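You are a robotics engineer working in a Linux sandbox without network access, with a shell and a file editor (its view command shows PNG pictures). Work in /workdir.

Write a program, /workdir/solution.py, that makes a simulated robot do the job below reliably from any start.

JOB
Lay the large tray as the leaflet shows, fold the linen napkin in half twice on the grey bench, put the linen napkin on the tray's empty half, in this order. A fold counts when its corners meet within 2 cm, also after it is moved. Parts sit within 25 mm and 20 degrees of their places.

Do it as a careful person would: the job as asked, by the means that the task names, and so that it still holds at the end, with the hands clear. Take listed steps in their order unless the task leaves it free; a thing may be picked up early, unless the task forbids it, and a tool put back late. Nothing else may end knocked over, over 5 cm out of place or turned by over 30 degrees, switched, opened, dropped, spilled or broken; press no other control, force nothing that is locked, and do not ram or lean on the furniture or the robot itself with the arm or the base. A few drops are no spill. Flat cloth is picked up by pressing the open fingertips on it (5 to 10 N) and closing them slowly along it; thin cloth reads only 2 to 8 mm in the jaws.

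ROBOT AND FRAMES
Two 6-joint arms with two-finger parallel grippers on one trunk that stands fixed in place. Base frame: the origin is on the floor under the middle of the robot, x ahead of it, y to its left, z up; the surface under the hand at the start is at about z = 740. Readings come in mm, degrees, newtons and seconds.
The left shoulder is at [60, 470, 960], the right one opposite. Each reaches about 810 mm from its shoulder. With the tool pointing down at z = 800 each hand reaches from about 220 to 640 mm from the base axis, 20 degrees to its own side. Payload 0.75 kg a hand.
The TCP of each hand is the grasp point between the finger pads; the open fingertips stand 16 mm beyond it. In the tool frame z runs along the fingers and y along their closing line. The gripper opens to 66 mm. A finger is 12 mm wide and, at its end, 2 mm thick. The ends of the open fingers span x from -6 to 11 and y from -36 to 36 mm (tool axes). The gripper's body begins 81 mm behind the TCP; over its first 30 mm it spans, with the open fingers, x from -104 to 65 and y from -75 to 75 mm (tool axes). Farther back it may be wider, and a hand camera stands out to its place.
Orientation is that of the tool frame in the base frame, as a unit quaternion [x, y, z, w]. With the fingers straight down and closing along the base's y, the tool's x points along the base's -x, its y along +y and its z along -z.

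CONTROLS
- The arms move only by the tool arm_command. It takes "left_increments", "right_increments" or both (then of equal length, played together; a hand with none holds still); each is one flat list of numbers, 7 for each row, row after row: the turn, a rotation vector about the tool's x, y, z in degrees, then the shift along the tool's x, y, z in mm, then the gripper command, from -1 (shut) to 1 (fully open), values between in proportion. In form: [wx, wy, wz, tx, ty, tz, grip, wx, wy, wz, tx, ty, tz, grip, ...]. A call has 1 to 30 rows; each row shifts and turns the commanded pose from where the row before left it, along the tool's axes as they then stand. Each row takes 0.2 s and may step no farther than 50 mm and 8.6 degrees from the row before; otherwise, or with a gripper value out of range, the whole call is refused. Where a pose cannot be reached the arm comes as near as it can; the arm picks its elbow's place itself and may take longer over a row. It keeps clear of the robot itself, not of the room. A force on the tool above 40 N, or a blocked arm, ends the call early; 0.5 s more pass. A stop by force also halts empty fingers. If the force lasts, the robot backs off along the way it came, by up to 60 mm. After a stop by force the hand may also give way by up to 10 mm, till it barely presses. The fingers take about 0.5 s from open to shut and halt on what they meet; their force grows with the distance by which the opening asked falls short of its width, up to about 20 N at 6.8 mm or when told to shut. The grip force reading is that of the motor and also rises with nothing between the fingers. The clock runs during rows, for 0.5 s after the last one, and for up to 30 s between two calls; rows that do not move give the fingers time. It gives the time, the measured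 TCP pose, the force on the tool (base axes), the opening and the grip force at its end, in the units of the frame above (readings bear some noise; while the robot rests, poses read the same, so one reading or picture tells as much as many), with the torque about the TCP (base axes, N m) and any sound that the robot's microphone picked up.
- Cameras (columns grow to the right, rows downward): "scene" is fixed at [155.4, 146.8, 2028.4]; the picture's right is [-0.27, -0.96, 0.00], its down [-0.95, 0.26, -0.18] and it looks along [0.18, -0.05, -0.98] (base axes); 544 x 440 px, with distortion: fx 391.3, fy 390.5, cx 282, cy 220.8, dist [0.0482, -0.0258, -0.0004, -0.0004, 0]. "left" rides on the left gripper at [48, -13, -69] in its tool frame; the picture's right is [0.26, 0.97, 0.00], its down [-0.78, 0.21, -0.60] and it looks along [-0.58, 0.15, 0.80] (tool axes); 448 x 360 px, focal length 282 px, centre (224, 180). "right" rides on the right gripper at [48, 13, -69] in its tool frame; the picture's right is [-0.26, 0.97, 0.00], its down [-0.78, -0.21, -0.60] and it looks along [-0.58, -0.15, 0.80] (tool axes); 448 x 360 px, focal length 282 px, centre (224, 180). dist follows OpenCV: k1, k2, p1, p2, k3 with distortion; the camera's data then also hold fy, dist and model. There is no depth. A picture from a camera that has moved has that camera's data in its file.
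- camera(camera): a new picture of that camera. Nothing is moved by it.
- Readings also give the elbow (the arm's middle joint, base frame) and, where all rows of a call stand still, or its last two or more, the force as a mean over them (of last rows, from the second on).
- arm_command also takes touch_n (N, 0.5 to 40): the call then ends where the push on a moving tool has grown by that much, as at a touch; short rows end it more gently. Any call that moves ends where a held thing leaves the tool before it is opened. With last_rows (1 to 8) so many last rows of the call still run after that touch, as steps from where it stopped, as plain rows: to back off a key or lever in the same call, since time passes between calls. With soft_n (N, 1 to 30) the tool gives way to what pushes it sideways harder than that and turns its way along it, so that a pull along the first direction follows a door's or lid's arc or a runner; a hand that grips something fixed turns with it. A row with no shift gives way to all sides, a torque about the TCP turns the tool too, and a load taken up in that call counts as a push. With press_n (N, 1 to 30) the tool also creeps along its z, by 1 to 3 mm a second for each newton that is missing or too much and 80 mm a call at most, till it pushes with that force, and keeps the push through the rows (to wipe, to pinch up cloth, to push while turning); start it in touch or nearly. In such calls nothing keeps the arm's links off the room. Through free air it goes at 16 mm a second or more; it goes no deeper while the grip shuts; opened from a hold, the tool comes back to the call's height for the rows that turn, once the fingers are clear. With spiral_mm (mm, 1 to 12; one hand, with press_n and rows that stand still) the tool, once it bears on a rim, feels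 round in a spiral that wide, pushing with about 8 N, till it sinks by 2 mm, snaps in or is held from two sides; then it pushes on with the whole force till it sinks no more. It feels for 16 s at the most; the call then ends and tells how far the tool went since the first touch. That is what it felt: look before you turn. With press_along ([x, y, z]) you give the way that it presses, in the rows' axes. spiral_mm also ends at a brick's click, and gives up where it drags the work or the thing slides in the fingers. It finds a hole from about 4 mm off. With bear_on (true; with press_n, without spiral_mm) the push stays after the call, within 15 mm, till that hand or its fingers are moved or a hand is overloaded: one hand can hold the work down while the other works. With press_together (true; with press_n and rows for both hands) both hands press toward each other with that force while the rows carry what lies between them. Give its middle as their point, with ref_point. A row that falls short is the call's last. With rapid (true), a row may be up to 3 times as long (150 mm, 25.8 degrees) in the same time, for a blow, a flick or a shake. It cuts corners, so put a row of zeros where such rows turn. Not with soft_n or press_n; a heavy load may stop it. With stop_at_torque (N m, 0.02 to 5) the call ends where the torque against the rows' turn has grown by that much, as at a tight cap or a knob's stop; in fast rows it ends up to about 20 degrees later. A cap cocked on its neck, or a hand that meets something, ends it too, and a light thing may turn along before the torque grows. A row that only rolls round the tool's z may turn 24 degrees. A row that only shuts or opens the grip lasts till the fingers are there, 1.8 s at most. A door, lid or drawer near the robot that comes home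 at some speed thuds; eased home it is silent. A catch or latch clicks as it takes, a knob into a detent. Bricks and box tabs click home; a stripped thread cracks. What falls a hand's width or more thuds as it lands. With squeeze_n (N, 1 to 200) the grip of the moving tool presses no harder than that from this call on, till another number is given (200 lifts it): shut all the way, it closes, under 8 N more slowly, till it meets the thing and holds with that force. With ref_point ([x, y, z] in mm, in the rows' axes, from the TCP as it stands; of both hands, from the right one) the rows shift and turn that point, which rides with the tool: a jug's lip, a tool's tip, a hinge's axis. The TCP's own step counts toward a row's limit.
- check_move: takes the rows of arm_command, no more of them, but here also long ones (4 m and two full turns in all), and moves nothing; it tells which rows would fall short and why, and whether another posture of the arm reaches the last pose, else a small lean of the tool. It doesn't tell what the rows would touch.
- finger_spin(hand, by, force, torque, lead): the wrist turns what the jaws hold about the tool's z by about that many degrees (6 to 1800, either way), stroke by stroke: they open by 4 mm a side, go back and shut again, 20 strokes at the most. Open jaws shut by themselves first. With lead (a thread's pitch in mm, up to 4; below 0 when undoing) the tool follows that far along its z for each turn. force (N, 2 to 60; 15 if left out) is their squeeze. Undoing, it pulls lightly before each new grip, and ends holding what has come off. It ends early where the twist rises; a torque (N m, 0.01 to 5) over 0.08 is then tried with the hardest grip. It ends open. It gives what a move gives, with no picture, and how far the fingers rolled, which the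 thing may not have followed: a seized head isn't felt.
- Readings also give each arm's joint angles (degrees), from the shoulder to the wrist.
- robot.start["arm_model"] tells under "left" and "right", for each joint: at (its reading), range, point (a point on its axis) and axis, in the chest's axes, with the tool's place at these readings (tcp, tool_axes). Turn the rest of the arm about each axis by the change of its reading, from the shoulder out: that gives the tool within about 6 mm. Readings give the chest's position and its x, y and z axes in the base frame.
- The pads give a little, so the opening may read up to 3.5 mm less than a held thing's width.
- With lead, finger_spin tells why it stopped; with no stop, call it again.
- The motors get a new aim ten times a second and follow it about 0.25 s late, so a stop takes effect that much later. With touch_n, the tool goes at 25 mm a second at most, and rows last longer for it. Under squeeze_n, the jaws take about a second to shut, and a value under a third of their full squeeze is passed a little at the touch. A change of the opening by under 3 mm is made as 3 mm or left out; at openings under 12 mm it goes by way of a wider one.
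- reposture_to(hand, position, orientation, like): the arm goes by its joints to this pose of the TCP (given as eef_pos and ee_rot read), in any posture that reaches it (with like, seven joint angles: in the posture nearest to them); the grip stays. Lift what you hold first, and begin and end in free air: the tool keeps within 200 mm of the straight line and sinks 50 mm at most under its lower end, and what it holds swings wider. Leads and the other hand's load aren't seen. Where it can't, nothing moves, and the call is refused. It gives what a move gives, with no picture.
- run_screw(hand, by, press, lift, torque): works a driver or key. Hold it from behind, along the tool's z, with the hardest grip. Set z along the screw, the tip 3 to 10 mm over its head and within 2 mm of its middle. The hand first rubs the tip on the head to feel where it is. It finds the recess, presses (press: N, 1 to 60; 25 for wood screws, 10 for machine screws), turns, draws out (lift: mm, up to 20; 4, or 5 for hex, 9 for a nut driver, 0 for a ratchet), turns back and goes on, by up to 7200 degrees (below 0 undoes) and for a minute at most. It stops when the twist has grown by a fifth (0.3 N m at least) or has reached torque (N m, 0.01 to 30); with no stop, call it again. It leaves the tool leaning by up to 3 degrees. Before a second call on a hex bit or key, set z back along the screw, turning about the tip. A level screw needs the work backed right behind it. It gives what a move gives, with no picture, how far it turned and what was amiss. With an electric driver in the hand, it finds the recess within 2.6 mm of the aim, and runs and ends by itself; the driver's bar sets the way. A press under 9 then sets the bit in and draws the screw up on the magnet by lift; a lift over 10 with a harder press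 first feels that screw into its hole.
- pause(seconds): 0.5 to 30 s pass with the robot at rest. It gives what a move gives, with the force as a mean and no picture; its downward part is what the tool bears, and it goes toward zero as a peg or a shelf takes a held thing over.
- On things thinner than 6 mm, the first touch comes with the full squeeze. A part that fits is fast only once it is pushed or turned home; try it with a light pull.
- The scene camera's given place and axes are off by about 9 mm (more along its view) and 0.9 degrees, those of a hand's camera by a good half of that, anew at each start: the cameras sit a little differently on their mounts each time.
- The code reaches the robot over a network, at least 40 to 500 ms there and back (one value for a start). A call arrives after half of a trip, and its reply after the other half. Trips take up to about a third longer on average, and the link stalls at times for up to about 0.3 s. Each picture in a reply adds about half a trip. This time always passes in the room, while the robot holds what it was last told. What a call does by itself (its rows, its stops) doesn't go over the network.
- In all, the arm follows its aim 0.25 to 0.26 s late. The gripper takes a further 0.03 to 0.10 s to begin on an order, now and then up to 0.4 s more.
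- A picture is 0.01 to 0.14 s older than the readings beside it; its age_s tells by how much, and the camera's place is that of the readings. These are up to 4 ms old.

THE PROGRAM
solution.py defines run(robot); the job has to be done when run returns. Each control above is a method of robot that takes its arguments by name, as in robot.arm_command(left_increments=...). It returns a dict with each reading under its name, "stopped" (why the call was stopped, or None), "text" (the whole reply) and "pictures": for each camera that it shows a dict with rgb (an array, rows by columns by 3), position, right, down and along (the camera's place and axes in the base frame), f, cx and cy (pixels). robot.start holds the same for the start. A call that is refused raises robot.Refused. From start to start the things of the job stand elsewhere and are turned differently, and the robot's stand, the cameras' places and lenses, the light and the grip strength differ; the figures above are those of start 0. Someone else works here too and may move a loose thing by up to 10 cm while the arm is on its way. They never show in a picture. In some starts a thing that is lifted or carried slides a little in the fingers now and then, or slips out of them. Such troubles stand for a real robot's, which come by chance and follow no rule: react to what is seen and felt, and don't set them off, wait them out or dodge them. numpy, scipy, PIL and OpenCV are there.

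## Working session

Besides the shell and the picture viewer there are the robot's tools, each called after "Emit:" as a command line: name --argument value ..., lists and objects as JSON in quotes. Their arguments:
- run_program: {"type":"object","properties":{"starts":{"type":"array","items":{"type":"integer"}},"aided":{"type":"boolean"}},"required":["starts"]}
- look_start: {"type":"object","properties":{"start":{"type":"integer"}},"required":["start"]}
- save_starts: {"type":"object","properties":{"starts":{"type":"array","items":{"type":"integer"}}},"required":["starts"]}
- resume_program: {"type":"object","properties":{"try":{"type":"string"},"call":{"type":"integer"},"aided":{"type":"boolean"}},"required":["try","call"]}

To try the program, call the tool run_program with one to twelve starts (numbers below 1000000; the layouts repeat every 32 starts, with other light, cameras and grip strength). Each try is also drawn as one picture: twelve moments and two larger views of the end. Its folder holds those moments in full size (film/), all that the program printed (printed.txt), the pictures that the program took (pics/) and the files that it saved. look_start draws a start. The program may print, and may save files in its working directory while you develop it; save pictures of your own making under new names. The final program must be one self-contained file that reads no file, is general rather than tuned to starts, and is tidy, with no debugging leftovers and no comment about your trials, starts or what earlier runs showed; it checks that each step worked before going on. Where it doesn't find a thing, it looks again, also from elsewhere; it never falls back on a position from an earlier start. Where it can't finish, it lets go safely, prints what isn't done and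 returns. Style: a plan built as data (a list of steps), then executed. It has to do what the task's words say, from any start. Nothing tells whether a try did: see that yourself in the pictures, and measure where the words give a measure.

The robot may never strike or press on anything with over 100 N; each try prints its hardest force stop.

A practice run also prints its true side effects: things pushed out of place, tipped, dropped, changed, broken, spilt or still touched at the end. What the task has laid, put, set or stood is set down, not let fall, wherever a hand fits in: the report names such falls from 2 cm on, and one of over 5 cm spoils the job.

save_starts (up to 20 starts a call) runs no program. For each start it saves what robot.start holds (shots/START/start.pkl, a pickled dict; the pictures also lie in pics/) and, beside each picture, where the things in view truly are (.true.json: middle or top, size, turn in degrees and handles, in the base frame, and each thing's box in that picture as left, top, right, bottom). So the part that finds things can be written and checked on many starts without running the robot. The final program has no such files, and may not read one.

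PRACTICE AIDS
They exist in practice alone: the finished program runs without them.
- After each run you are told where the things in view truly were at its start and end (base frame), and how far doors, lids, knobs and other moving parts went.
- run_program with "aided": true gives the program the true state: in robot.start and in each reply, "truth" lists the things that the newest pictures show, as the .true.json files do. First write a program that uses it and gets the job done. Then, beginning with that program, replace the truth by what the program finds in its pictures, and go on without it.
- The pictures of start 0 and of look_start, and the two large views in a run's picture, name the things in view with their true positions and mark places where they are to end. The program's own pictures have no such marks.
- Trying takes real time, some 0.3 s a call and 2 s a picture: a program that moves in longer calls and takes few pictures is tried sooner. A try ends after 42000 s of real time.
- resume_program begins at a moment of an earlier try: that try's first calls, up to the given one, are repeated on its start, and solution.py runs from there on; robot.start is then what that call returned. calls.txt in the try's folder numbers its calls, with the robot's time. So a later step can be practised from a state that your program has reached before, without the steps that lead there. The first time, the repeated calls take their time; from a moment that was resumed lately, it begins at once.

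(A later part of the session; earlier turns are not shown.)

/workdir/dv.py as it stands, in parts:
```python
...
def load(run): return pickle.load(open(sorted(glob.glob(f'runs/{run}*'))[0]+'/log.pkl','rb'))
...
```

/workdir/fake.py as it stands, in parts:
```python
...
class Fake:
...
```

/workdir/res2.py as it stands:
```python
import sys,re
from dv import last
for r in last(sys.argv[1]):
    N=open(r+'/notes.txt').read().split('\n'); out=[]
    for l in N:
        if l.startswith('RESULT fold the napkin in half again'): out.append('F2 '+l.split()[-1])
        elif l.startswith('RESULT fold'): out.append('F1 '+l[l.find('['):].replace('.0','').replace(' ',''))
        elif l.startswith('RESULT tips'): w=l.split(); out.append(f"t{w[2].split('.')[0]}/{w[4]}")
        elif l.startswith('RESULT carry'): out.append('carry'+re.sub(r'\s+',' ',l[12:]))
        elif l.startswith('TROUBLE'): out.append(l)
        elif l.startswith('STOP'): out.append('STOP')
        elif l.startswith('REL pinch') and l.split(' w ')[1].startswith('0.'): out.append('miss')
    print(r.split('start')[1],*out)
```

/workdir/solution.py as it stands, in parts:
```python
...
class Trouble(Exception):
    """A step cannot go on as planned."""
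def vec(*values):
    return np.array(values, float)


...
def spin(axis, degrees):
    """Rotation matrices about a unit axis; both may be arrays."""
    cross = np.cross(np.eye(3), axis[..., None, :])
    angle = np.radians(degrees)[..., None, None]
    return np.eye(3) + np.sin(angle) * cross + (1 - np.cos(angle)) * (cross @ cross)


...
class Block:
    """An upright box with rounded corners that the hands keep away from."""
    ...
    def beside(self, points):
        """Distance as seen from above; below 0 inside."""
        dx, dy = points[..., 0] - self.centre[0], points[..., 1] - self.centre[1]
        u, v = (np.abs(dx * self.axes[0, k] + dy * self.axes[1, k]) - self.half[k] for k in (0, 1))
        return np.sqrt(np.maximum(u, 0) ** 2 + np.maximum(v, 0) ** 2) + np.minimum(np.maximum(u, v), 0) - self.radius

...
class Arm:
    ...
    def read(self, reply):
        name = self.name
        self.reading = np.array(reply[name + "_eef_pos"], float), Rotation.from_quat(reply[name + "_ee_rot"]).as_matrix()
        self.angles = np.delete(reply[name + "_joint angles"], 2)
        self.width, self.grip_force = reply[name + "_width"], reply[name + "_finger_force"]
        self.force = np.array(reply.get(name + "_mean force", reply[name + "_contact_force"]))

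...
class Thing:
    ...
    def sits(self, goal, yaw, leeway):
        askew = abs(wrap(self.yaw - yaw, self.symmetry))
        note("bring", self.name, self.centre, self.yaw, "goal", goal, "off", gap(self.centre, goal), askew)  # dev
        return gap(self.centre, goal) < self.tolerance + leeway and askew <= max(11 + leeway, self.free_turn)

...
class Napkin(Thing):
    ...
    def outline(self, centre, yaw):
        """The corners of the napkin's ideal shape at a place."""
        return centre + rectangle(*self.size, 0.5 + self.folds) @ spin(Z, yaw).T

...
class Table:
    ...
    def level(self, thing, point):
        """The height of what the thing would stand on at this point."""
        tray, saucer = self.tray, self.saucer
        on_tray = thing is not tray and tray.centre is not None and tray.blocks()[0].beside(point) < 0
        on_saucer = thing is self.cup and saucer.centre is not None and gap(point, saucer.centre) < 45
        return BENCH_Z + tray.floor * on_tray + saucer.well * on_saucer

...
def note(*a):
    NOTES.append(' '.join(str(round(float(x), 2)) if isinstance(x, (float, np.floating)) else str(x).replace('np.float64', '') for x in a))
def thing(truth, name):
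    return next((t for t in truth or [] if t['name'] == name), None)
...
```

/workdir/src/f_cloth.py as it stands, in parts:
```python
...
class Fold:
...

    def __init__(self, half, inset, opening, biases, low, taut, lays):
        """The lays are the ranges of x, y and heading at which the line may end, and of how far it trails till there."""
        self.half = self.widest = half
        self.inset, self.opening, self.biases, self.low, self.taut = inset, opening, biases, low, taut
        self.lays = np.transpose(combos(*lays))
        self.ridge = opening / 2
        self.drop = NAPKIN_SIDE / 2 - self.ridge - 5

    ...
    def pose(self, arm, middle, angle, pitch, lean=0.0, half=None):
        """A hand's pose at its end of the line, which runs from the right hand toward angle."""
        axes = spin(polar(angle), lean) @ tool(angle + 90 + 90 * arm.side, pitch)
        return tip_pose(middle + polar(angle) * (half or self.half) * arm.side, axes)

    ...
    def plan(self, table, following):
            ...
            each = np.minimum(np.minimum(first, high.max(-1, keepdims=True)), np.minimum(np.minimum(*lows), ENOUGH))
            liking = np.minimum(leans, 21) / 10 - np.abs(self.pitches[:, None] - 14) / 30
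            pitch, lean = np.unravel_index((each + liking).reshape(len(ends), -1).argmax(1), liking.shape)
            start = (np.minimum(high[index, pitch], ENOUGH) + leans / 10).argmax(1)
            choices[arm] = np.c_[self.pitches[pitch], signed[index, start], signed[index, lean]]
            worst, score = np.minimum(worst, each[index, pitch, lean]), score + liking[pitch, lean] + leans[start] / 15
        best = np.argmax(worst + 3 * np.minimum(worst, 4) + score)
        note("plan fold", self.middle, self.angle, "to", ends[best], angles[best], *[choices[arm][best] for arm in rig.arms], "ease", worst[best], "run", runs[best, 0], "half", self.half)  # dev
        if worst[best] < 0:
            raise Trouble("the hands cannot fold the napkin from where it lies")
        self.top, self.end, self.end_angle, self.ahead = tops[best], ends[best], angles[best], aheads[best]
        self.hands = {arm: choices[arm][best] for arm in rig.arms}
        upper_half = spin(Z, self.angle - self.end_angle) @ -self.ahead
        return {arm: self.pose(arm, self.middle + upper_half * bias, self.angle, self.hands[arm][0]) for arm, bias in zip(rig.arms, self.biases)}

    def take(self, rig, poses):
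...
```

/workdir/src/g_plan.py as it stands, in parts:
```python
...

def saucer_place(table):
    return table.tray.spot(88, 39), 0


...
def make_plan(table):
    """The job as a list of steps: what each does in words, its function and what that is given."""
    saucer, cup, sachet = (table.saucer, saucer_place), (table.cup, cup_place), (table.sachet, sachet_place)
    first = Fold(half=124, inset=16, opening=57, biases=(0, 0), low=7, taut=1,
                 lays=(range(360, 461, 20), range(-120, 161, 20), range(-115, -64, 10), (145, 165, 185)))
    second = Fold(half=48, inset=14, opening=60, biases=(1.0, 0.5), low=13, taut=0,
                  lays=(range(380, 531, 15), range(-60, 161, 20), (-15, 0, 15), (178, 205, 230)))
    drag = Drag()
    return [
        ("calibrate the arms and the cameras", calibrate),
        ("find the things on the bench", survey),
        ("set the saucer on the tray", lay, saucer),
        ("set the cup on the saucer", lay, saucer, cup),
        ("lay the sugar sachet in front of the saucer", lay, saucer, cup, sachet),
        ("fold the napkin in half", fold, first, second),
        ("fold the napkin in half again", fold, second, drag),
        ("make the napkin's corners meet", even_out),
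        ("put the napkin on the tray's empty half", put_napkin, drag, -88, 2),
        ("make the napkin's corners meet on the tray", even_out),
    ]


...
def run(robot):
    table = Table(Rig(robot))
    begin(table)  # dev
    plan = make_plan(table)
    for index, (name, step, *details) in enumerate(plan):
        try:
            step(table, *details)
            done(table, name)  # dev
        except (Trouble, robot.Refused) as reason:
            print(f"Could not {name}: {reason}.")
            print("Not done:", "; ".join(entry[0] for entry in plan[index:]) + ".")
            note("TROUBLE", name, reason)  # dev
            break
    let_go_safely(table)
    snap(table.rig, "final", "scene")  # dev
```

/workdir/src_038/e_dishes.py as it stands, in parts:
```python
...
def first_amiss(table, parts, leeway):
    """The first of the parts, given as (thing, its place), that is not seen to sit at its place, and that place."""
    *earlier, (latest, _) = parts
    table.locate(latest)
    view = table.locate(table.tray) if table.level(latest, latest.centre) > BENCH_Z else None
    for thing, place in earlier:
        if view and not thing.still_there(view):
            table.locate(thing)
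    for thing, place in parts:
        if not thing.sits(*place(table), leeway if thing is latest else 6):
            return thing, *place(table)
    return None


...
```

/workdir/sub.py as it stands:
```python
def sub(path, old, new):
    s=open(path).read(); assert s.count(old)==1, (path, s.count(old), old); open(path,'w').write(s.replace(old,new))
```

View /workdir/tmp/a.png

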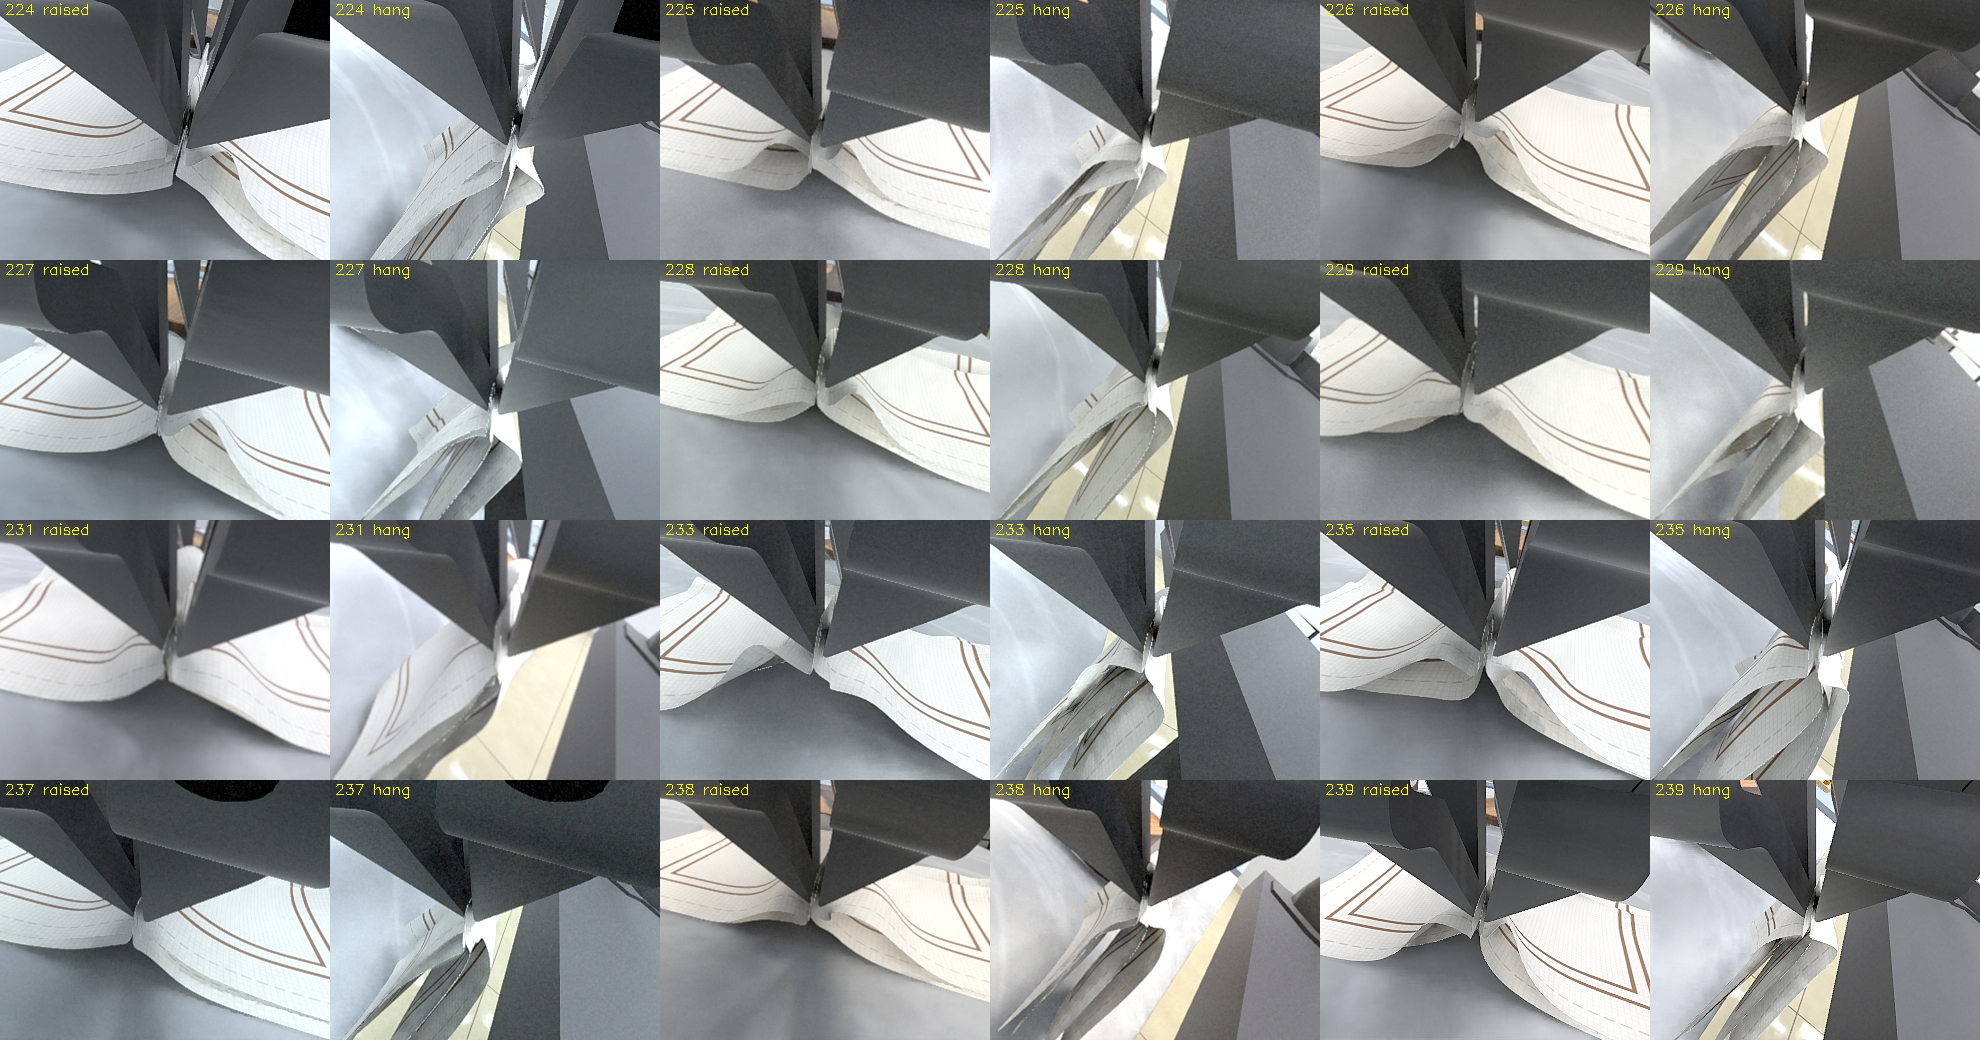

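```bash
cd /workdir; cp -r src src_040; cat t50.py; python3 t50.py 039 040
```

```text
# fold 1: how far each corner trails behind the fingertips when laid, and after the release
from dv import *
import re
def nums(s): return [float(x) for x in re.findall(r'-?\d+\.?\d*',s)]
for run in sys.argv[1:]:
  for r in last(run):
    try: L=pickle.load(open(r+'/log.pkl','rb')); N=open(r+'/notes.txt').read().split('\n')
    except Exception: continue
    i=next((i for i,l in enumerate(L) if l['tag']=='laid'),None)
    if i is None: continue
    pos={int(l.split()[1]):k for k,l in enumerate(N) if l.startswith('pic ')}
    plan=nums([l for l in N[:pos[i]] if l.startswith('plan fold')][-1]); mid,ang,end,eang=A(plan[:3]),plan[3],A(plan[4:7]),plan[7]
    own=lambda k:(lambda t:t and A(t['own_corners']))(thing(L[k]['truth'],'linen napkin'))
    p=next(k for k in range(i) if L[k]['tag']=='pinch'); b=next(own(k) for k in range(p-1,0,-1) if own(k) is not None)
    j=next((k for k in range(i+1,len(L)) if L[k]['tag'].startswith('locate nap') and own(k) is not None),None)
    h=next(k for k in range(i,0,-1) if L[k]['tag']=='hang')
    if j is None or own(i) is None: continue
    n0,n1=polar(ang-90),polar(eang-90); way=np.sign((end-own(j).mean(0))@n1); ahead=n1*way
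    top=(b-mid)@n0*way<0; lr=(b-mid)@polar(ang)>0; out=[]
    for m,name in ((lr,'left'),(~lr,'right')):
        tip=tip_of(arm_of(L[i],name).pose); th=tip_of(arm_of(L[h],name).pose)
        f=lambda k,t:((tip-own(k)[m&t][0])@ahead)
        hang=[np.linalg.norm(own(h)[m&t][0]-th) for t in (top,~top)] if own(h) is not None else [0,0]
        out.append(f"hang {hang[0]:3.0f},{hang[1]:3.0f} laid {f(i,top):3.0f},{f(i,~top):3.0f} ({f(i,top)-f(i,~top):3.0f}) after {f(j,top):3.0f},{f(j,~top):3.0f} ({f(j,top)-f(j,~top):3.0f})")
    print(run,f"{r.split('start')[1]:>3}",f'w{way:2.0f}',' | '.join(out),'R' if sum(l['tag']=='pinch' for l in L[:i])>2 else '')
039 192 w-1 hang  99,103 laid  97, 95 (  2) after  95, 98 ( -3) | hang 100,105 laid  95, 97 ( -1) after  92, 96 ( -4) 
039 193 w-1 hang  96,107 laid  95,102 ( -7) after  98,107 ( -9) | hang  98,106 laid  95,101 ( -5) after  92,100 ( -7) 
039 194 w 1 hang 104,103 laid  92, 92 (  0) after  91, 93 ( -2) | hang 104,113 laid  94, 99 ( -5) after  94, 98 ( -4) 
039 195 w 1 hang 105,103 laid 101, 94 (  7) after 102, 93 (  9) | hang 102,101 laid 101, 95 (  6) after 101, 95 (  6) 
039 196 w-1 hang  98,106 laid  95, 97 ( -2) after  94, 99 ( -5) | hang  99,106 laid  91, 96 ( -5) after  89, 95 ( -7) 
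039 197 w 1 hang 108,106 laid 108, 97 ( 10) after 105, 98 (  7) | hang 106,111 laid 106,107 ( -1) after 105,107 ( -2) 
039 199 w-1 hang 105,110 laid 109,107 (  1) after 106,107 ( -2) | hang 107,114 laid 108,108 (  0) after 106,108 ( -2) 
039 201 w 1 hang  97,104 laid  79, 84 ( -4) after  66, 73 ( -7) | hang  97,108 laid 100,106 ( -6) after 101,109 ( -8) 
039 202 w-1 hang 101,105 laid 100,101 ( -0) after 103,102 (  2) | hang 100,103 laid  96, 97 ( -1) after  98, 98 (  0) 
039 203 w 1 hang 102,106 laid  98, 98 (  0) after  93, 95 ( -2) | hang  99,111 laid  98,108 (-10) after 101,112 (-11) 
039 206 w-1 hang 104,111 laid 101,102 ( -1) after 102,105 ( -3) | hang 106,109 laid 100, 97 (  3) after  97, 97 ( -0) 
039 207 w 1 hang 111,110 laid  99, 92 (  7) after  99, 92 (  7) | hang 105,110 laid  95,100 ( -6) after  96,101 ( -5) 
040 224 w-1 hang 101,103 laid 100, 95 (  5) after  96, 95 (  1) | hang  98,111 laid  94,104 (-10) after  93,103 (-11) 
040 225 w-1 hang  98,109 laid  95,102 ( -7) after  97,105 ( -8) | hang 101,110 laid  98,103 ( -5) after  94,101 ( -7) 
040 226 w 1 hang 105,109 laid  99, 99 ( -0) after  70, 72 ( -2) | hang 108,113 laid 103,104 ( -1) after 106,110 ( -4) 
040 227 w 1 hang  99,103 laid  92, 86 (  6) after  85, 86 ( -1) | hang  97,105 laid  97, 98 ( -1) after 100,100 ( -0) 
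040 228 w-1 hang  98,109 laid  94, 96 ( -2) after  56, 60 ( -3) | hang 100,105 laid  92, 94 ( -1) after 101,102 ( -1) 
040 229 w 1 hang 105,103 laid 103, 97 (  7) after 100, 96 (  4) | hang 106,102 laid 106, 98 (  8) after 104, 98 (  6) 
040 231 w-1 hang 104,109 laid 109,103 (  6) after 100, 99 (  0) | hang 104,109 laid 107,106 (  1) after 102,101 (  0) 
040 233 w 1 hang 110,100 laid 107, 90 ( 17) after 106, 88 ( 18) | hang 107,104 laid 106, 99 (  7) after 107, 99 (  7) 
040 235 w 1 hang 102,108 laid  97, 90 (  7) after  84, 82 (  2) | hang 103,106 laid  99, 98 (  1) after 101,100 (  1) 
040 237 w-1 hang  97,107 laid  99,103 ( -5) after  97,103 ( -5) | hang  99,107 laid 100,104 ( -5) after 101,105 ( -4) 
040 238 w-1 hang 100,109 laid  98,101 ( -2) after 102,104 ( -2) | hang 104,109 laid  98, 99 ( -1) after  96, 98 ( -2) 
040 239 w 1 hang 109,105 laid 101, 91 ( 11) after  93, 81 ( 12) | hang 105,108 laid 101,101 ( -0) after 104,106 ( -1) 
```

```bash
cd /workdir && cat fake.py; python3 res2.py 037; python3 res2.py 038; python3 - <<'EOF'
import pickle,glob
import numpy as np
for n in range(16):
    s=pickle.load(open(f'shots/{n}/start.pkl','rb'))
    import json
    T={t['name']:t for f in glob.glob(f'shots/{n}/pics/*.true.json') for t in (lambda j:j if isinstance(j,list) else j.get('things',[]))(json.load(open(f)))}
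    b=np.array(T['grey bench']['top'][:2])
    print(n,b,*[(k.split()[-1],(np.array(T[k]['centre'][:2])-b).round().astype(int).tolist()) for k in ('linen napkin','green saucer','green cup','sugar sachet','leaflet') if k in T])
EOF
```

```text
"""Offline dry run of solution.py's motion with a kinematic stand-in (pictures and truth stay those of the start)."""
import pickle,sys,numpy as np,json,glob
from scipy.spatial.transform import Rotation as R
import os
def truth(n):
    T={}
    for f in sorted(glob.glob('/workdir/shots/*/**/*.true.json',recursive=True)):
        if int(f.split('/')[3])%32==n%32:
            j=json.load(open(f))
            for t in (j if isinstance(j,list) else j['things']): T.setdefault(t['name'],t)
    return T
class Fake:
    class Refused(Exception): pass
    def __init__(s,n,G):
        s.start=pickle.load(open(f'shots/{n}/start.pkl','rb')); s.start['truth']=list(truth(n).values()); s.G=G; s.t=0; s.calls=0; s.told=set(); s.thick=1.6
        s.arms={k:G['Arm'](k,s.start) for k in ('left','right')}; s.p={k:a.reading for k,a in s.arms.items()}; s.grip={k:1 for k in s.arms}
    def reply(s):
        r=dict(stopped=None,time_s=s.t,text='')
        for k,a in s.arms.items():
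            q=a.joints(*s.p[k]); r.update({k+'_eef_pos':s.p[k][0],k+'_ee_rot':R.from_matrix(s.p[k][1]).as_quat(),k+'_joint angles':np.insert(q,2,0),k+'_width':max(s.thick,(s.grip[k]+1)*33),k+'_contact_force':[0,0,0],k+'_finger_force':10})
        return r
    def arm_command(s,**kw):
        s.calls+=1
        if 'squeeze_n' in kw: s.thick=49 if kw['squeeze_n']<20 else 1.6
        for k,a in s.arms.items():
            rows=np.reshape(kw.get(k+'_increments',[]),(-1,7))
            for r in rows:
                assert np.linalg.norm(r[:3])<=8.6 and np.linalg.norm(r[3:6])<=50,r
                p,m=s.p[k]; q0=a.joints(p,m); s.p[k]=p+m@r[3:6],m@R.from_rotvec(np.radians(r[:3])).as_matrix(); s.grip[k]=r[6]
                sl=a.slack(*s.p[k]); dq=np.abs(a.joints(*s.p[k])-q0).max()
                if (sl<-1 or dq>40) and s.calls not in s.told: s.told.add(s.calls); print('call',s.calls,k,'slack %.1f dq %.0f'%(sl,dq),np.round(s.p[k][0]))
        s.t+=0.5+0.2*max(len(kw.get(k+'_increments',[]))//7 for k in s.arms)
        return s.reply()
    def camera(s,camera): return dict(pictures={camera:s.start['pictures'][camera]},truth=s.start['truth'])
128 F1 [2,1,1,2] F2 29 t31/29 STOP t9/7 carry [-5. 7.2 0. ] -14.59 t9/13
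129 TROUBLE set the cup on the saucer the cup cannot be made out
131 TROUBLE set the cup on the saucer the cup cannot be made out
132 F1 [9,3,3,9] F2 13 t17/13 t7/8 carry [-14.5 3.9 0. ] -5.87 t22/21 t9/13
133 F1 [10,15,15,10] F2 19 t16/19 t6/14 carry [-10.1 -9. 0. ] -8.54 t17/16
134 F1 [10,4,4,10] F2 16 t12/16 carry [-13.1 15.6 0. ] -15.07 t9/18
135 miss F1 [8,60,60,8] F2 62 t14/62 carry [-7.3 -6.6 0. ] 0.53 t19/61 t7/60
136 F1 [4,5,5,4] F2 16 t11/16 carry [-18.5 -15.7 0. ] -9.01 t17/14 t15/14
139 F1 [6,6,6,6] F2 10 t4/10 carry [-17.3 -14.8 0. ] -16.12 t8/9
140 STOP F1 [1,2,2,1] F2 21 t23/21 t8/7 carry [-7.3 1.6 0. ] -8.57 t19/17 t8/7
142 miss miss STOP F1 [15,20,20,15] F2 37 t10/37 carry [-14.4 -3.9 0. ] -12.07 t13/42
143 F1 [5,2,2,5] F2 12 t14/12 carry [-17.1 -15. 0. ] -14.21 t11/9
160 F1 [18,12,12,18] F2 49 t24/49 t8/40 carry [-1.5 -0.3 0. ] -14.14 t14/42
161 F1 [10,12,12,10] F2 26 t20/26 t11/14 carry [ 0.2 11. 0. ] -22.82 t12/15
162 F1 [15,7,7,15] F2 34 t36/34 t26/19 t11/22 carry [-10.2 -1.8 0. ] -5.04 t12/23
163 F1 [21,10,10,21] F2 38 t39/38 t16/14 carry [-23.2 -31.7 0. ] 4.56 t20/19 t20/12 t17/9
164 F1 [9,9,9,9] F2 15 t11/15 carry [-5.2 5.7 0. ] -11.69 t10/18
166 F1 [17,6,6,17] F2 12 t8/12 carry [5.8 1.6 0. ] -9.57 t5/13
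167 STOP F1 [6,13,13,6] F2 13 t5/13 carry [-1.2 8.5 0. ] -12.96 t5/15
169 TROUBLE set the cup on the saucer the cup is nowhere to be seen
170 F1 [21,15,15,21] F2 45 t31/45 t17/39 carry [-21.9 -23.6 0. ] 6.98 t24/39 t21/32 t42/32 t28/19
173 STOP STOP F1 [16,5,5,16] F2 23 t20/23 t19/17 t18/10 carry [ 1.7 -8. 0. ] 6.5 t20/18 t20/10 t15/10
174 F1 [13,4,4,13] F2 22 t19/22 t9/14 carry [-12.6 -11.6 0. ] -4.95 t16/19
175 F1 [4,6,6,4] F2 25 t27/25 t9/9 carry [-15.8 -17.1 0. ] -8.88 t13/8
0 [ 560. -150.] ('napkin', [-160, 100]) ('saucer', [-234, 415]) ('cup', [79, 402]) ('sachet', [6, -153]) ('leaflet', [177, -333])
1 [ 610. -150.] ('napkin', [-160, 100]) ('saucer', [-273, 404]) ('cup', [-16, 363]) ('sachet', [25, -207]) ('leaflet', [196, -227])
2 [610. -50.] ('napkin', [-160, 100]) ('saucer', [-244, 354]) ('cup', [36, 339]) ('sachet', [19, -217])
3 [560. 100.] ('napkin', [-217, 134]) ('saucer', [-143, 337]) ('cup', [96, 91]) ('sachet', [12, -159]) ('leaflet', [196, -276])
4 [ 610. -200.] ('napkin', [-129, 94]) ('saucer', [-251, 408]) ('cup', [-60, 423]) ('sachet', [39, -146])
5 [ 560. -100.] ('napkin', [-160, 100]) ('saucer', [-194, 434]) ('cup', [74, 300]) ('sachet', [21, -13])
6 [ 610. -200.] ('napkin', [-160, 100]) ('saucer', [-282, 346]) ('cup', [28, 380]) ('sachet', [15, -76])
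7 [ 610. -250.] ('napkin', [-160, 100]) ('saucer', [-272, 434]) ('cup', [-86, 342]) ('sachet', [19, -104])
8 [ 610. -150.] ('napkin', [-160, 100]) ('saucer', [-275, 325]) ('cup', [-89, 424]) ('sachet', [14, -111]) ('leaflet', [203, -167])
9 [610. -50.] ('napkin', [-168, 92]) ('saucer', [-254, 373]) ('cup', [55, 230]) ('sachet', [19, -173])
10 [ 560. -150.] ('napkin', [-179, 97]) ('saucer', [-192, 383]) ('cup', [-8, 421]) ('sachet', [22, -80]) ('leaflet', [172, -288])
11 [ 560. -100.] ('napkin', [-174, 116]) ('saucer', [-160, 496]) ('cup', [22, 374]) ('sachet', [6, -118]) ('leaflet', [173, -139])
12 [ 610. -200.] ('napkin', [-121, 118]) ('saucer', [-268, 378]) ('cup', [-50, 404]) ('sachet', [22, -137]) ('leaflet', [208, -113])
13 [ 610. -200.] ('napkin', [-144, 120]) ('saucer', [-262, 407]) ('cup', [-51, 392]) ('sachet', [42, -94]) ('leaflet', [201, -212])
14 [ 560. -150.] ('napkin', [-185, 97]) ('saucer', [-143, 368]) ('cup', [41, 347]) ('sachet', [19, -210])
15 [610. -50.] ('napkin', [-160, 100]) ('saucer', [-192, 331]) ('cup', [91, 237]) ('sachet', [11, -66])
```

```bash
cd /workdir && python3 - <<'EOF'
from sub import sub
sub('src/g_plan.py','opening=57, biases=(0, 0)','opening=57, bias=1')
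sub('src/g_plan.py','opening=60, biases=(1.0, 0.5)','opening=60, bias=0.5')
sub('src/g_plan.py','put_napkin, drag, -88, 2','put_napkin, drag, -88, 8')
sub('src/f_cloth.py','''    def __init__(self, half, inset, opening, biases, low, taut, lays):
        """The lays are the ranges of x, y and heading at which the line may end, and of how far it trails till there."""
        self.half = self.widest = half
        self.inset, self.opening, self.biases, self.low, self.taut = inset, opening, biases, low, taut
''','''    CREEP = {"left": 1.5 * X, "right": 0.5 * X}

    def __init__(self, half, inset, opening, bias, low, taut, lays):
        """The bias keeps the upper half a little shorter, so that the edges under it stay in sight.

        The lays are the ranges of x, y and heading at which the line may end, and of how far it trails till there."""
        self.half = self.widest = half
        self.inset, self.opening, self.bias, self.low, self.taut = inset, opening, bias, low, taut
''')
sub('src/f_cloth.py','''        upper_half = spin(Z, self.angle - self.end_angle) @ -self.ahead
        return {arm: self.pose(arm, self.middle + upper_half * bias, self.angle, self.hands[arm][0]) for arm, bias in zip(rig.arms, self.biases)}
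''','''        middle = self.middle - spin(Z, self.angle - self.end_angle) @ self.ahead * self.bias
        return {arm: self.pose(arm, middle - self.CREEP[arm.name], self.angle, self.hands[arm][0]) for arm in rig.arms}
''')
EOF
./mk.sh && cat > dry2.py <<'EOF'
"""Dry run on made-up layouts: dry2.py first last"""
import sys,os,time,io,contextlib,re
from fake import *
for seed in range(int(sys.argv[1]),int(sys.argv[2])):
    G={'__name__':'sol'}; exec(compile(open('solution.py').read(),'solution.py','exec'),G)
    f=Fake(0,G); A=np.array; rng=np.random.default_rng(seed); U=rng.uniform; vec=G['vec']; Block=G['Block']; polar=G['polar']
    b=A([rng.choice([560,610]),rng.choice(range(-250,101,50)),740.])
    while 1:
        P={'tray':(b+vec(-170,-265,0),0.),'leaflet':(b+vec(U(170,210),U(-335,-110),0),U(-8,8)),'sugar sachet':(b+vec(U(5,42),U(-220,-10),0),U(-25,25)),
           'napkin':(b+vec(-160,100,0)+(rng.random()<.5)*vec(U(-40,40),U(-10,35),0),U(-5,6)),
           'saucer':(vec(U(320,420),U(170,450),740),0.),'cup':(vec(U(520,705),U(80,300),740),U(-180,180))}
        n=Block(P['napkin'][0],P['napkin'][1],(280,280),0)
        if n.beside(P['saucer'][0])>70 and n.beside(P['cup'][0])>60 and G['gap'](P['cup'][0],P['saucer'][0])>170 and P['saucer'][0][0]>b[0]-285: break
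        if rng.random()<.01: b=A([rng.choice([560,610]),rng.choice(range(-250,101,50)),740.])
    def see(self,th,view,around,reach):
        if th.centre is None:
            p=P[th.name]; th.centre,th.yaw=p[0],G['wrap'](p[1],th.symmetry)
            if th.name=='sugar sachet': th.holder.centre,th.holder.yaw=th.centre,th.yaw
        th.centre=G['at_height'](th.centre,self.level(th,th.centre))
        if th.name=='napkin':
            if th.folds!=getattr(th,'known',0):
                th.known=th.folds; th.yaw+=rng.normal()*(5,9)[th.folds-1]; th.centre=th.centre+vec(*rng.normal(size=2)*8,0)
            th.size=((280,280),(280,113),(124,113))[th.folds]; th.corners=th.outline(th.centre,th.yaw); th.waist=(th.corners[::2]+th.corners[1::2])/2
        return True
    G['Table'].see=see; G['Thing'].still_there=lambda *a:True; G['front_edge']=lambda t:t.tray.centre[0]-194; G['Napkin'].as_seen=lambda s,v,p:p
    G['Napkin'].tips=lambda s,v:s.corners[1]+np.array([[-1],[1]])*G['polar'](s.yaw+45*(seed%4))*(10 if setattr(s,'n',getattr(s,'n',0)+1) or s.n%2 else 3)
    G['calibrate']=lambda t:see(t,t.napkin,0,0,0)
    G['report']=lambda *a:0; G['FRICTION']=G['FRICTION']*0; G['done']=lambda *a:0
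    os.chdir('tmp'); t0=time.time(); so=io.StringIO()
    with contextlib.redirect_stdout(so): G['run'](f)
    os.chdir('..'); out=[]
    for x in G['NOTES']:
        if x.startswith(('Trace','TROUBLE')): out.append(x[-300:])
        elif x.startswith('plan') and 'ease' in x: out.append(x.split()[1][:3]+x.split('ease')[1].split()[0].split('.')[0])
        elif x.startswith('option taken'): out.append('drag'+x.split()[2].split('.')[0])
    print(seed,b[:2].astype(int).tolist(),(P['napkin'][0]-b)[:2].astype(int).tolist(),*out,*[l for l in so.getvalue().split('\n') if 'slack -' in l],flush=True)
EOF
(python3 dry2.py 0 24 > tmp/d1.txt 2>&1 & python3 dry2.py 24 48 > tmp/d2.txt 2>&1; wait); cat tmp/d1.txt tmp/d2.txt | cut -c1-200
```

```text
0 [610, 0] [-160, 100] sau10 sau8 cup12 cup9 sug4 fol7 fol6 drag7
1 [560, -50] [-156, 91] sau10 sau8 cup10 cup9 sug4 fol9 fol9 drag6
2 [610, -150] [-178, 119] sau10 sau9 cup14 cup9 sug4 fol8 fol6 drag8
3 [610, -250] [-141, 95] sau10 sau10 cup15 cup9 sug4 fol2 fol8 drag9
4 [610, 0] [-180, 97] sau10 sau8 cup9 cup9 sug4 fol7 fol5 drag6
5 [610, 50] [-160, 100] sau10 sau8 cup19 cup9 sug4 fol6 fol6 drag6
6 [560, -50] [-175, 129] sau10 sau8 cup8 cup9 sug4 fol9 fol9 drag5
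7 [610, 0] [-197, 113] sau10 sau8 cup13 cup9 sug4 fol7 fol6 drag6
8 [610, -150] [-191, 111] sau7 cup12 cup9 sug4 fol8 fol6 drag7
9 [560, 50] [-169, 118] sau10 sau6 cup11 cup9 sug12 sug3 fol5 fol5 drag7
10 [610, 100] [-160, 100] sau10 sau6 cup11 cup9 TROUBLE lay the sugar sachet in front of the saucer no hand can take the sugar sachet from where it is
11 [560, -200] [-171, 116] sau10 sau10 cup15 cup8 sug4 fol9 fol9 drag7
12 [610, -150] [-160, 100] sau10 sau9 cup14 cup9 sug4 fol8 fol8 drag6
13 [610, 50] [-160, 100] sau10 sau8 cup13 cup9 sug4 fol6 fol6 drag5 call 142 right slack -1.1 dq 6 [ 500. -173.  771.]
14 [560, 50] [-190, 125] sau10 sau6 cup5 cup9 sug4 fol9 fol5 drag7
15 [610, 0] [-130, 131] sau10 sau8 cup10 cup9 sug4 fol7 fol5 drag7
16 [610, -50] [-188, 107] sau10 sau8 cup12 cup9 sug4 fol8 fol3 drag6
17 [560, 100] [-160, 100] sau10 sau6 cup16 cup9 sug4 fol5 fol6 drag5
18 [610, -100] [-160, 100] sau10 sau8 cup14 cup9 sug4 fol8 fol4 drag6
19 [610, -100] [-160, 100] sau10 sau8 cup20 cup9 sug4 fol8 fol9 drag6
20 [610, -150] [-157, 99] sau10 sau10 cup19 cup7 sug4 fol8 fol9 drag8
21 [560, 50] [-160, 100] sau9 sau6 cup14 cup9 sug4 fol9 fol5 drag5
22 [610, -150] [-160, 100] sau10 sau10 cup12 cup9 sug4 fol8 fol3 drag7
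23 [560, 0] [-160, 100] sau10 sau8 cup12 cup9 sug4 fol9 fol6 drag5
24 [560, -150] [-140, 126] sau10 sau9 cup22 cup9 sug4 fol9 fol9 drag6
25 [610, -200] [-160, 100] sau10 sau10 cup12 cup9 sug4 fol9 fol9 drag9
26 [610, -100] [-177, 94] sau10 sau8 cup22 cup9 sug4 fol8 fol0 drag6 call 104 right slack -1.1 dq 2 [428.  29. 731.]
27 [560, 0] [-176, 132] sau10 sau8 cup9 cup9 sug4 fol9 fol6 drag9
28 [610, 50] [-160, 100] sau10 sau8 cup14 cup9 sug4 fol6 fol6 drag6
29 [610, -250] [-198, 100] sau10 sau10 cup10 cup9 sug4 fol9 fol9 drag7
30 [560, -200] [-168, 116] sau10 sau10 cup11 cup9 sug4 fol9 fol9 drag5
31 [610, 100] [-177, 121] sau10 sau6 cup13 cup9 sug4 fol-1 TROUBLE fold the napkin in half the hands cannot fold the napkin from where it lies
32 [610, -200] [-160, 100] sau10 sau10 cup11 cup9 sug4 fol8 fol8 drag6
33 [610, -100] [-125, 108] sau10 sau8 cup17 cup9 sug4 fol8 fol7 drag7
34 [560, -250] [-160, 100] sau10 sau10 cup14 cup9 sug4 fol9 fol9 drag8
35 [560, -150] [-177, 127] sau10 sau9 cup25 cup9 sug4 fol9 fol9 drag6
36 [560, -200] [-160, 100] sau10 sau10 cup8 cup8 sug4 fol9 fol9 drag7
37 [560, 0] [-181, 101] sau10 sau8 cup12 cup9 sug4 fol9 fol6 drag7
38 [560, -100] [-164, 111] sau10 sau8 cup13 cup9 sug4 fol9 fol9 drag7
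39 [610, -50] [-127, 119] sau10 sau8 cup8 cup9 sug4 fol8 fol2 drag7
40 [610, 0] [-138, 95] sau10 sau8 cup9 cup9 sug4 fol7 fol7 drag7
41 [610, 100] [-160, 100] sau10 sau6 cup12 cup9 sug6 sug4 fol2 fol6 drag6 call 159 right slack -1.2 dq 7 [ 506. -112.  773.] call 160 right slack -1.5 dq 4 [ 496. -106.  870.]
42 [560, 50] [-160, 100] sau9 sau6 cup12 cup9 sug3 fol9 fol6 drag9
43 [610, 0] [-160, 100] sau10 sau8 cup15 cup9 sug4 fol7 fol5 drag7
44 [610, -250] [-145, 117] sau10 sau10 cup13 cup9 sug4 fol8 fol8 drag8
45 [610, -50] [-160, 100] sau10 sau8 cup27 cup9 sug4 fol8 fol6 drag7
46 [610, 100] [-180, 95] sau10 sau6 cup13 cup9 sug9 sug4 fol5 fol3 drag5
47 [560, 0] [-160, 100] sau10 sau8 cup12 cup9 sug4 fol9 fol6 drag6
```

```bash
cd /workdir && sed -e 's/^    print(seed,b/    print(*[x[:170] for x in G["NOTES"] if x.startswith(("plan fold","plan sugar","lean","passing"))][-7:],P["sugar sachet"],P["leaflet"],sep="\\n")\n    print(seed,b/' dry2.py > dry3.py && for s in 10 26 31 39; do python3 dry3.py $s $((s+1)); done
```

```text
passing -6.0 -6.0 0.0 0.0
passing 0.87 -4.32 50.0 0.0
passing 0.87 -4.32 100.0 0.0
passing 0.87 -4.32 100.0 0.0
passing 0.87 -4.32 100.0 0.0
passing 0.87 -4.32 100.0 0.0
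passing -6.0 -6.0 0.0 0.0
(array([648.5,  -4.4, 740. ]), -0.33858646349873567)
(array([794.9, -85.5, 740. ]), -5.459756869891745)
10 [610, 100] [-160, 100] sau10 sau6 cup11 cup9 TROUBLE lay the sugar sachet in front of the saucer no hand can take the sugar sachet from where it is
passing 17.57 9.52 0.0 0.0
passing 15.14 4.13 -100.0 0.0
plan sugar sachet right [ 361. -451.  748.] 90.0 ease 4.13 tool [0.57, 0.06, -0.82] [-0.0, -0.57, -0.82]
plan fold [432.7  -5.2 740. ] 85.68 to [440.  40. 740.] 15.0 [ -4.  30. -30.] [12. 30. 30.] ease 8.0 run 185.0 half 124.0
lean changed left 1.2 -8.0 [-6.   5.8]
lean changed left 1.3 -8.0 [-6.   7.2]
plan fold [413.7  81.3 740. ] 116.7 to [470. -20. 740.] 90.0 [36. 30. 10.] [40. 30. 20.] ease 0.58 run 230.0 half 42.5
(array([ 641.4, -279.9,  740. ]), 6.01042288738633)
(array([ 805.1, -282.9,  740. ]), 6.070026753605234)
26 [610, -100] [-177, 94] sau10 sau8 cup22 cup9 sug4 fol8 fol0 drag6 call 104 right slack -1.1 dq 2 [428.  29. 731.]
passing 12.9 6.79 0.0 0.0
passing -6.0 -6.82 0.0 0.0
passing 13.89 13.89 0.0 0.0
passing 27.46 9.52 0.0 0.0
passing 14.86 4.13 -100.0 0.0
plan sugar sachet right [ 361. -251.  748.] 90.0 ease 4.13 tool [0.66, 0.26, -0.71] [-0.0, -0.57, -0.82]
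plan fold [432.9 221.3 740. ] 91.71 to [420.  80. 740.] 5.0 [ -4.  30. -20.] [32. 30. 10.] ease -1.32 run 145.0 half 124.0
(array([646.5, -81. , 740. ]), 21.824761341971595)
(array([ 792.1, -144.1,  740. ]), -3.80093871568085)
31 [610, 100] [-177, 121] sau10 sau6 cup13 cup9 sug4 fol-1 TROUBLE fold the napkin in half the hands cannot fold the napkin from where it lies
passing 16.02 4.13 -100.0 0.0
plan sugar sachet right [ 361. -401.  748.] 90.0 ease 4.13 tool [0.56, 0.13, -0.82] [-0.0, -0.57, -0.82]
plan fold [482.3  69.8 740. ] 91.13 to [440.  40. 740.] 15.0 [ -4.  30. -30.] [12. 30. 30.] ease 8.0 run 185.0 half 124.0
lean changed left 1.2 -8.0 [-6.   5.8]
lean changed left 1.3 -8.0 [-6.   7.1]
plan fold [433.8  84.4 740. ] 109.22 to [470.  40. 740.] 90.0 [40. 30. 20.] [40. 30. 10.] ease 2.29 run 230.0 half 42.5
lean changed right 2 -4.0 [2.4 5.7]
(array([ 650.9, -172.3,  740. ]), 12.962742198060504)
(array([ 812.5, -378.5,  740. ]), 0.9111136815193444)
39 [610, -50] [-127, 119] sau10 sau8 cup8 cup9 sug4 fol8 fol2 drag7
```

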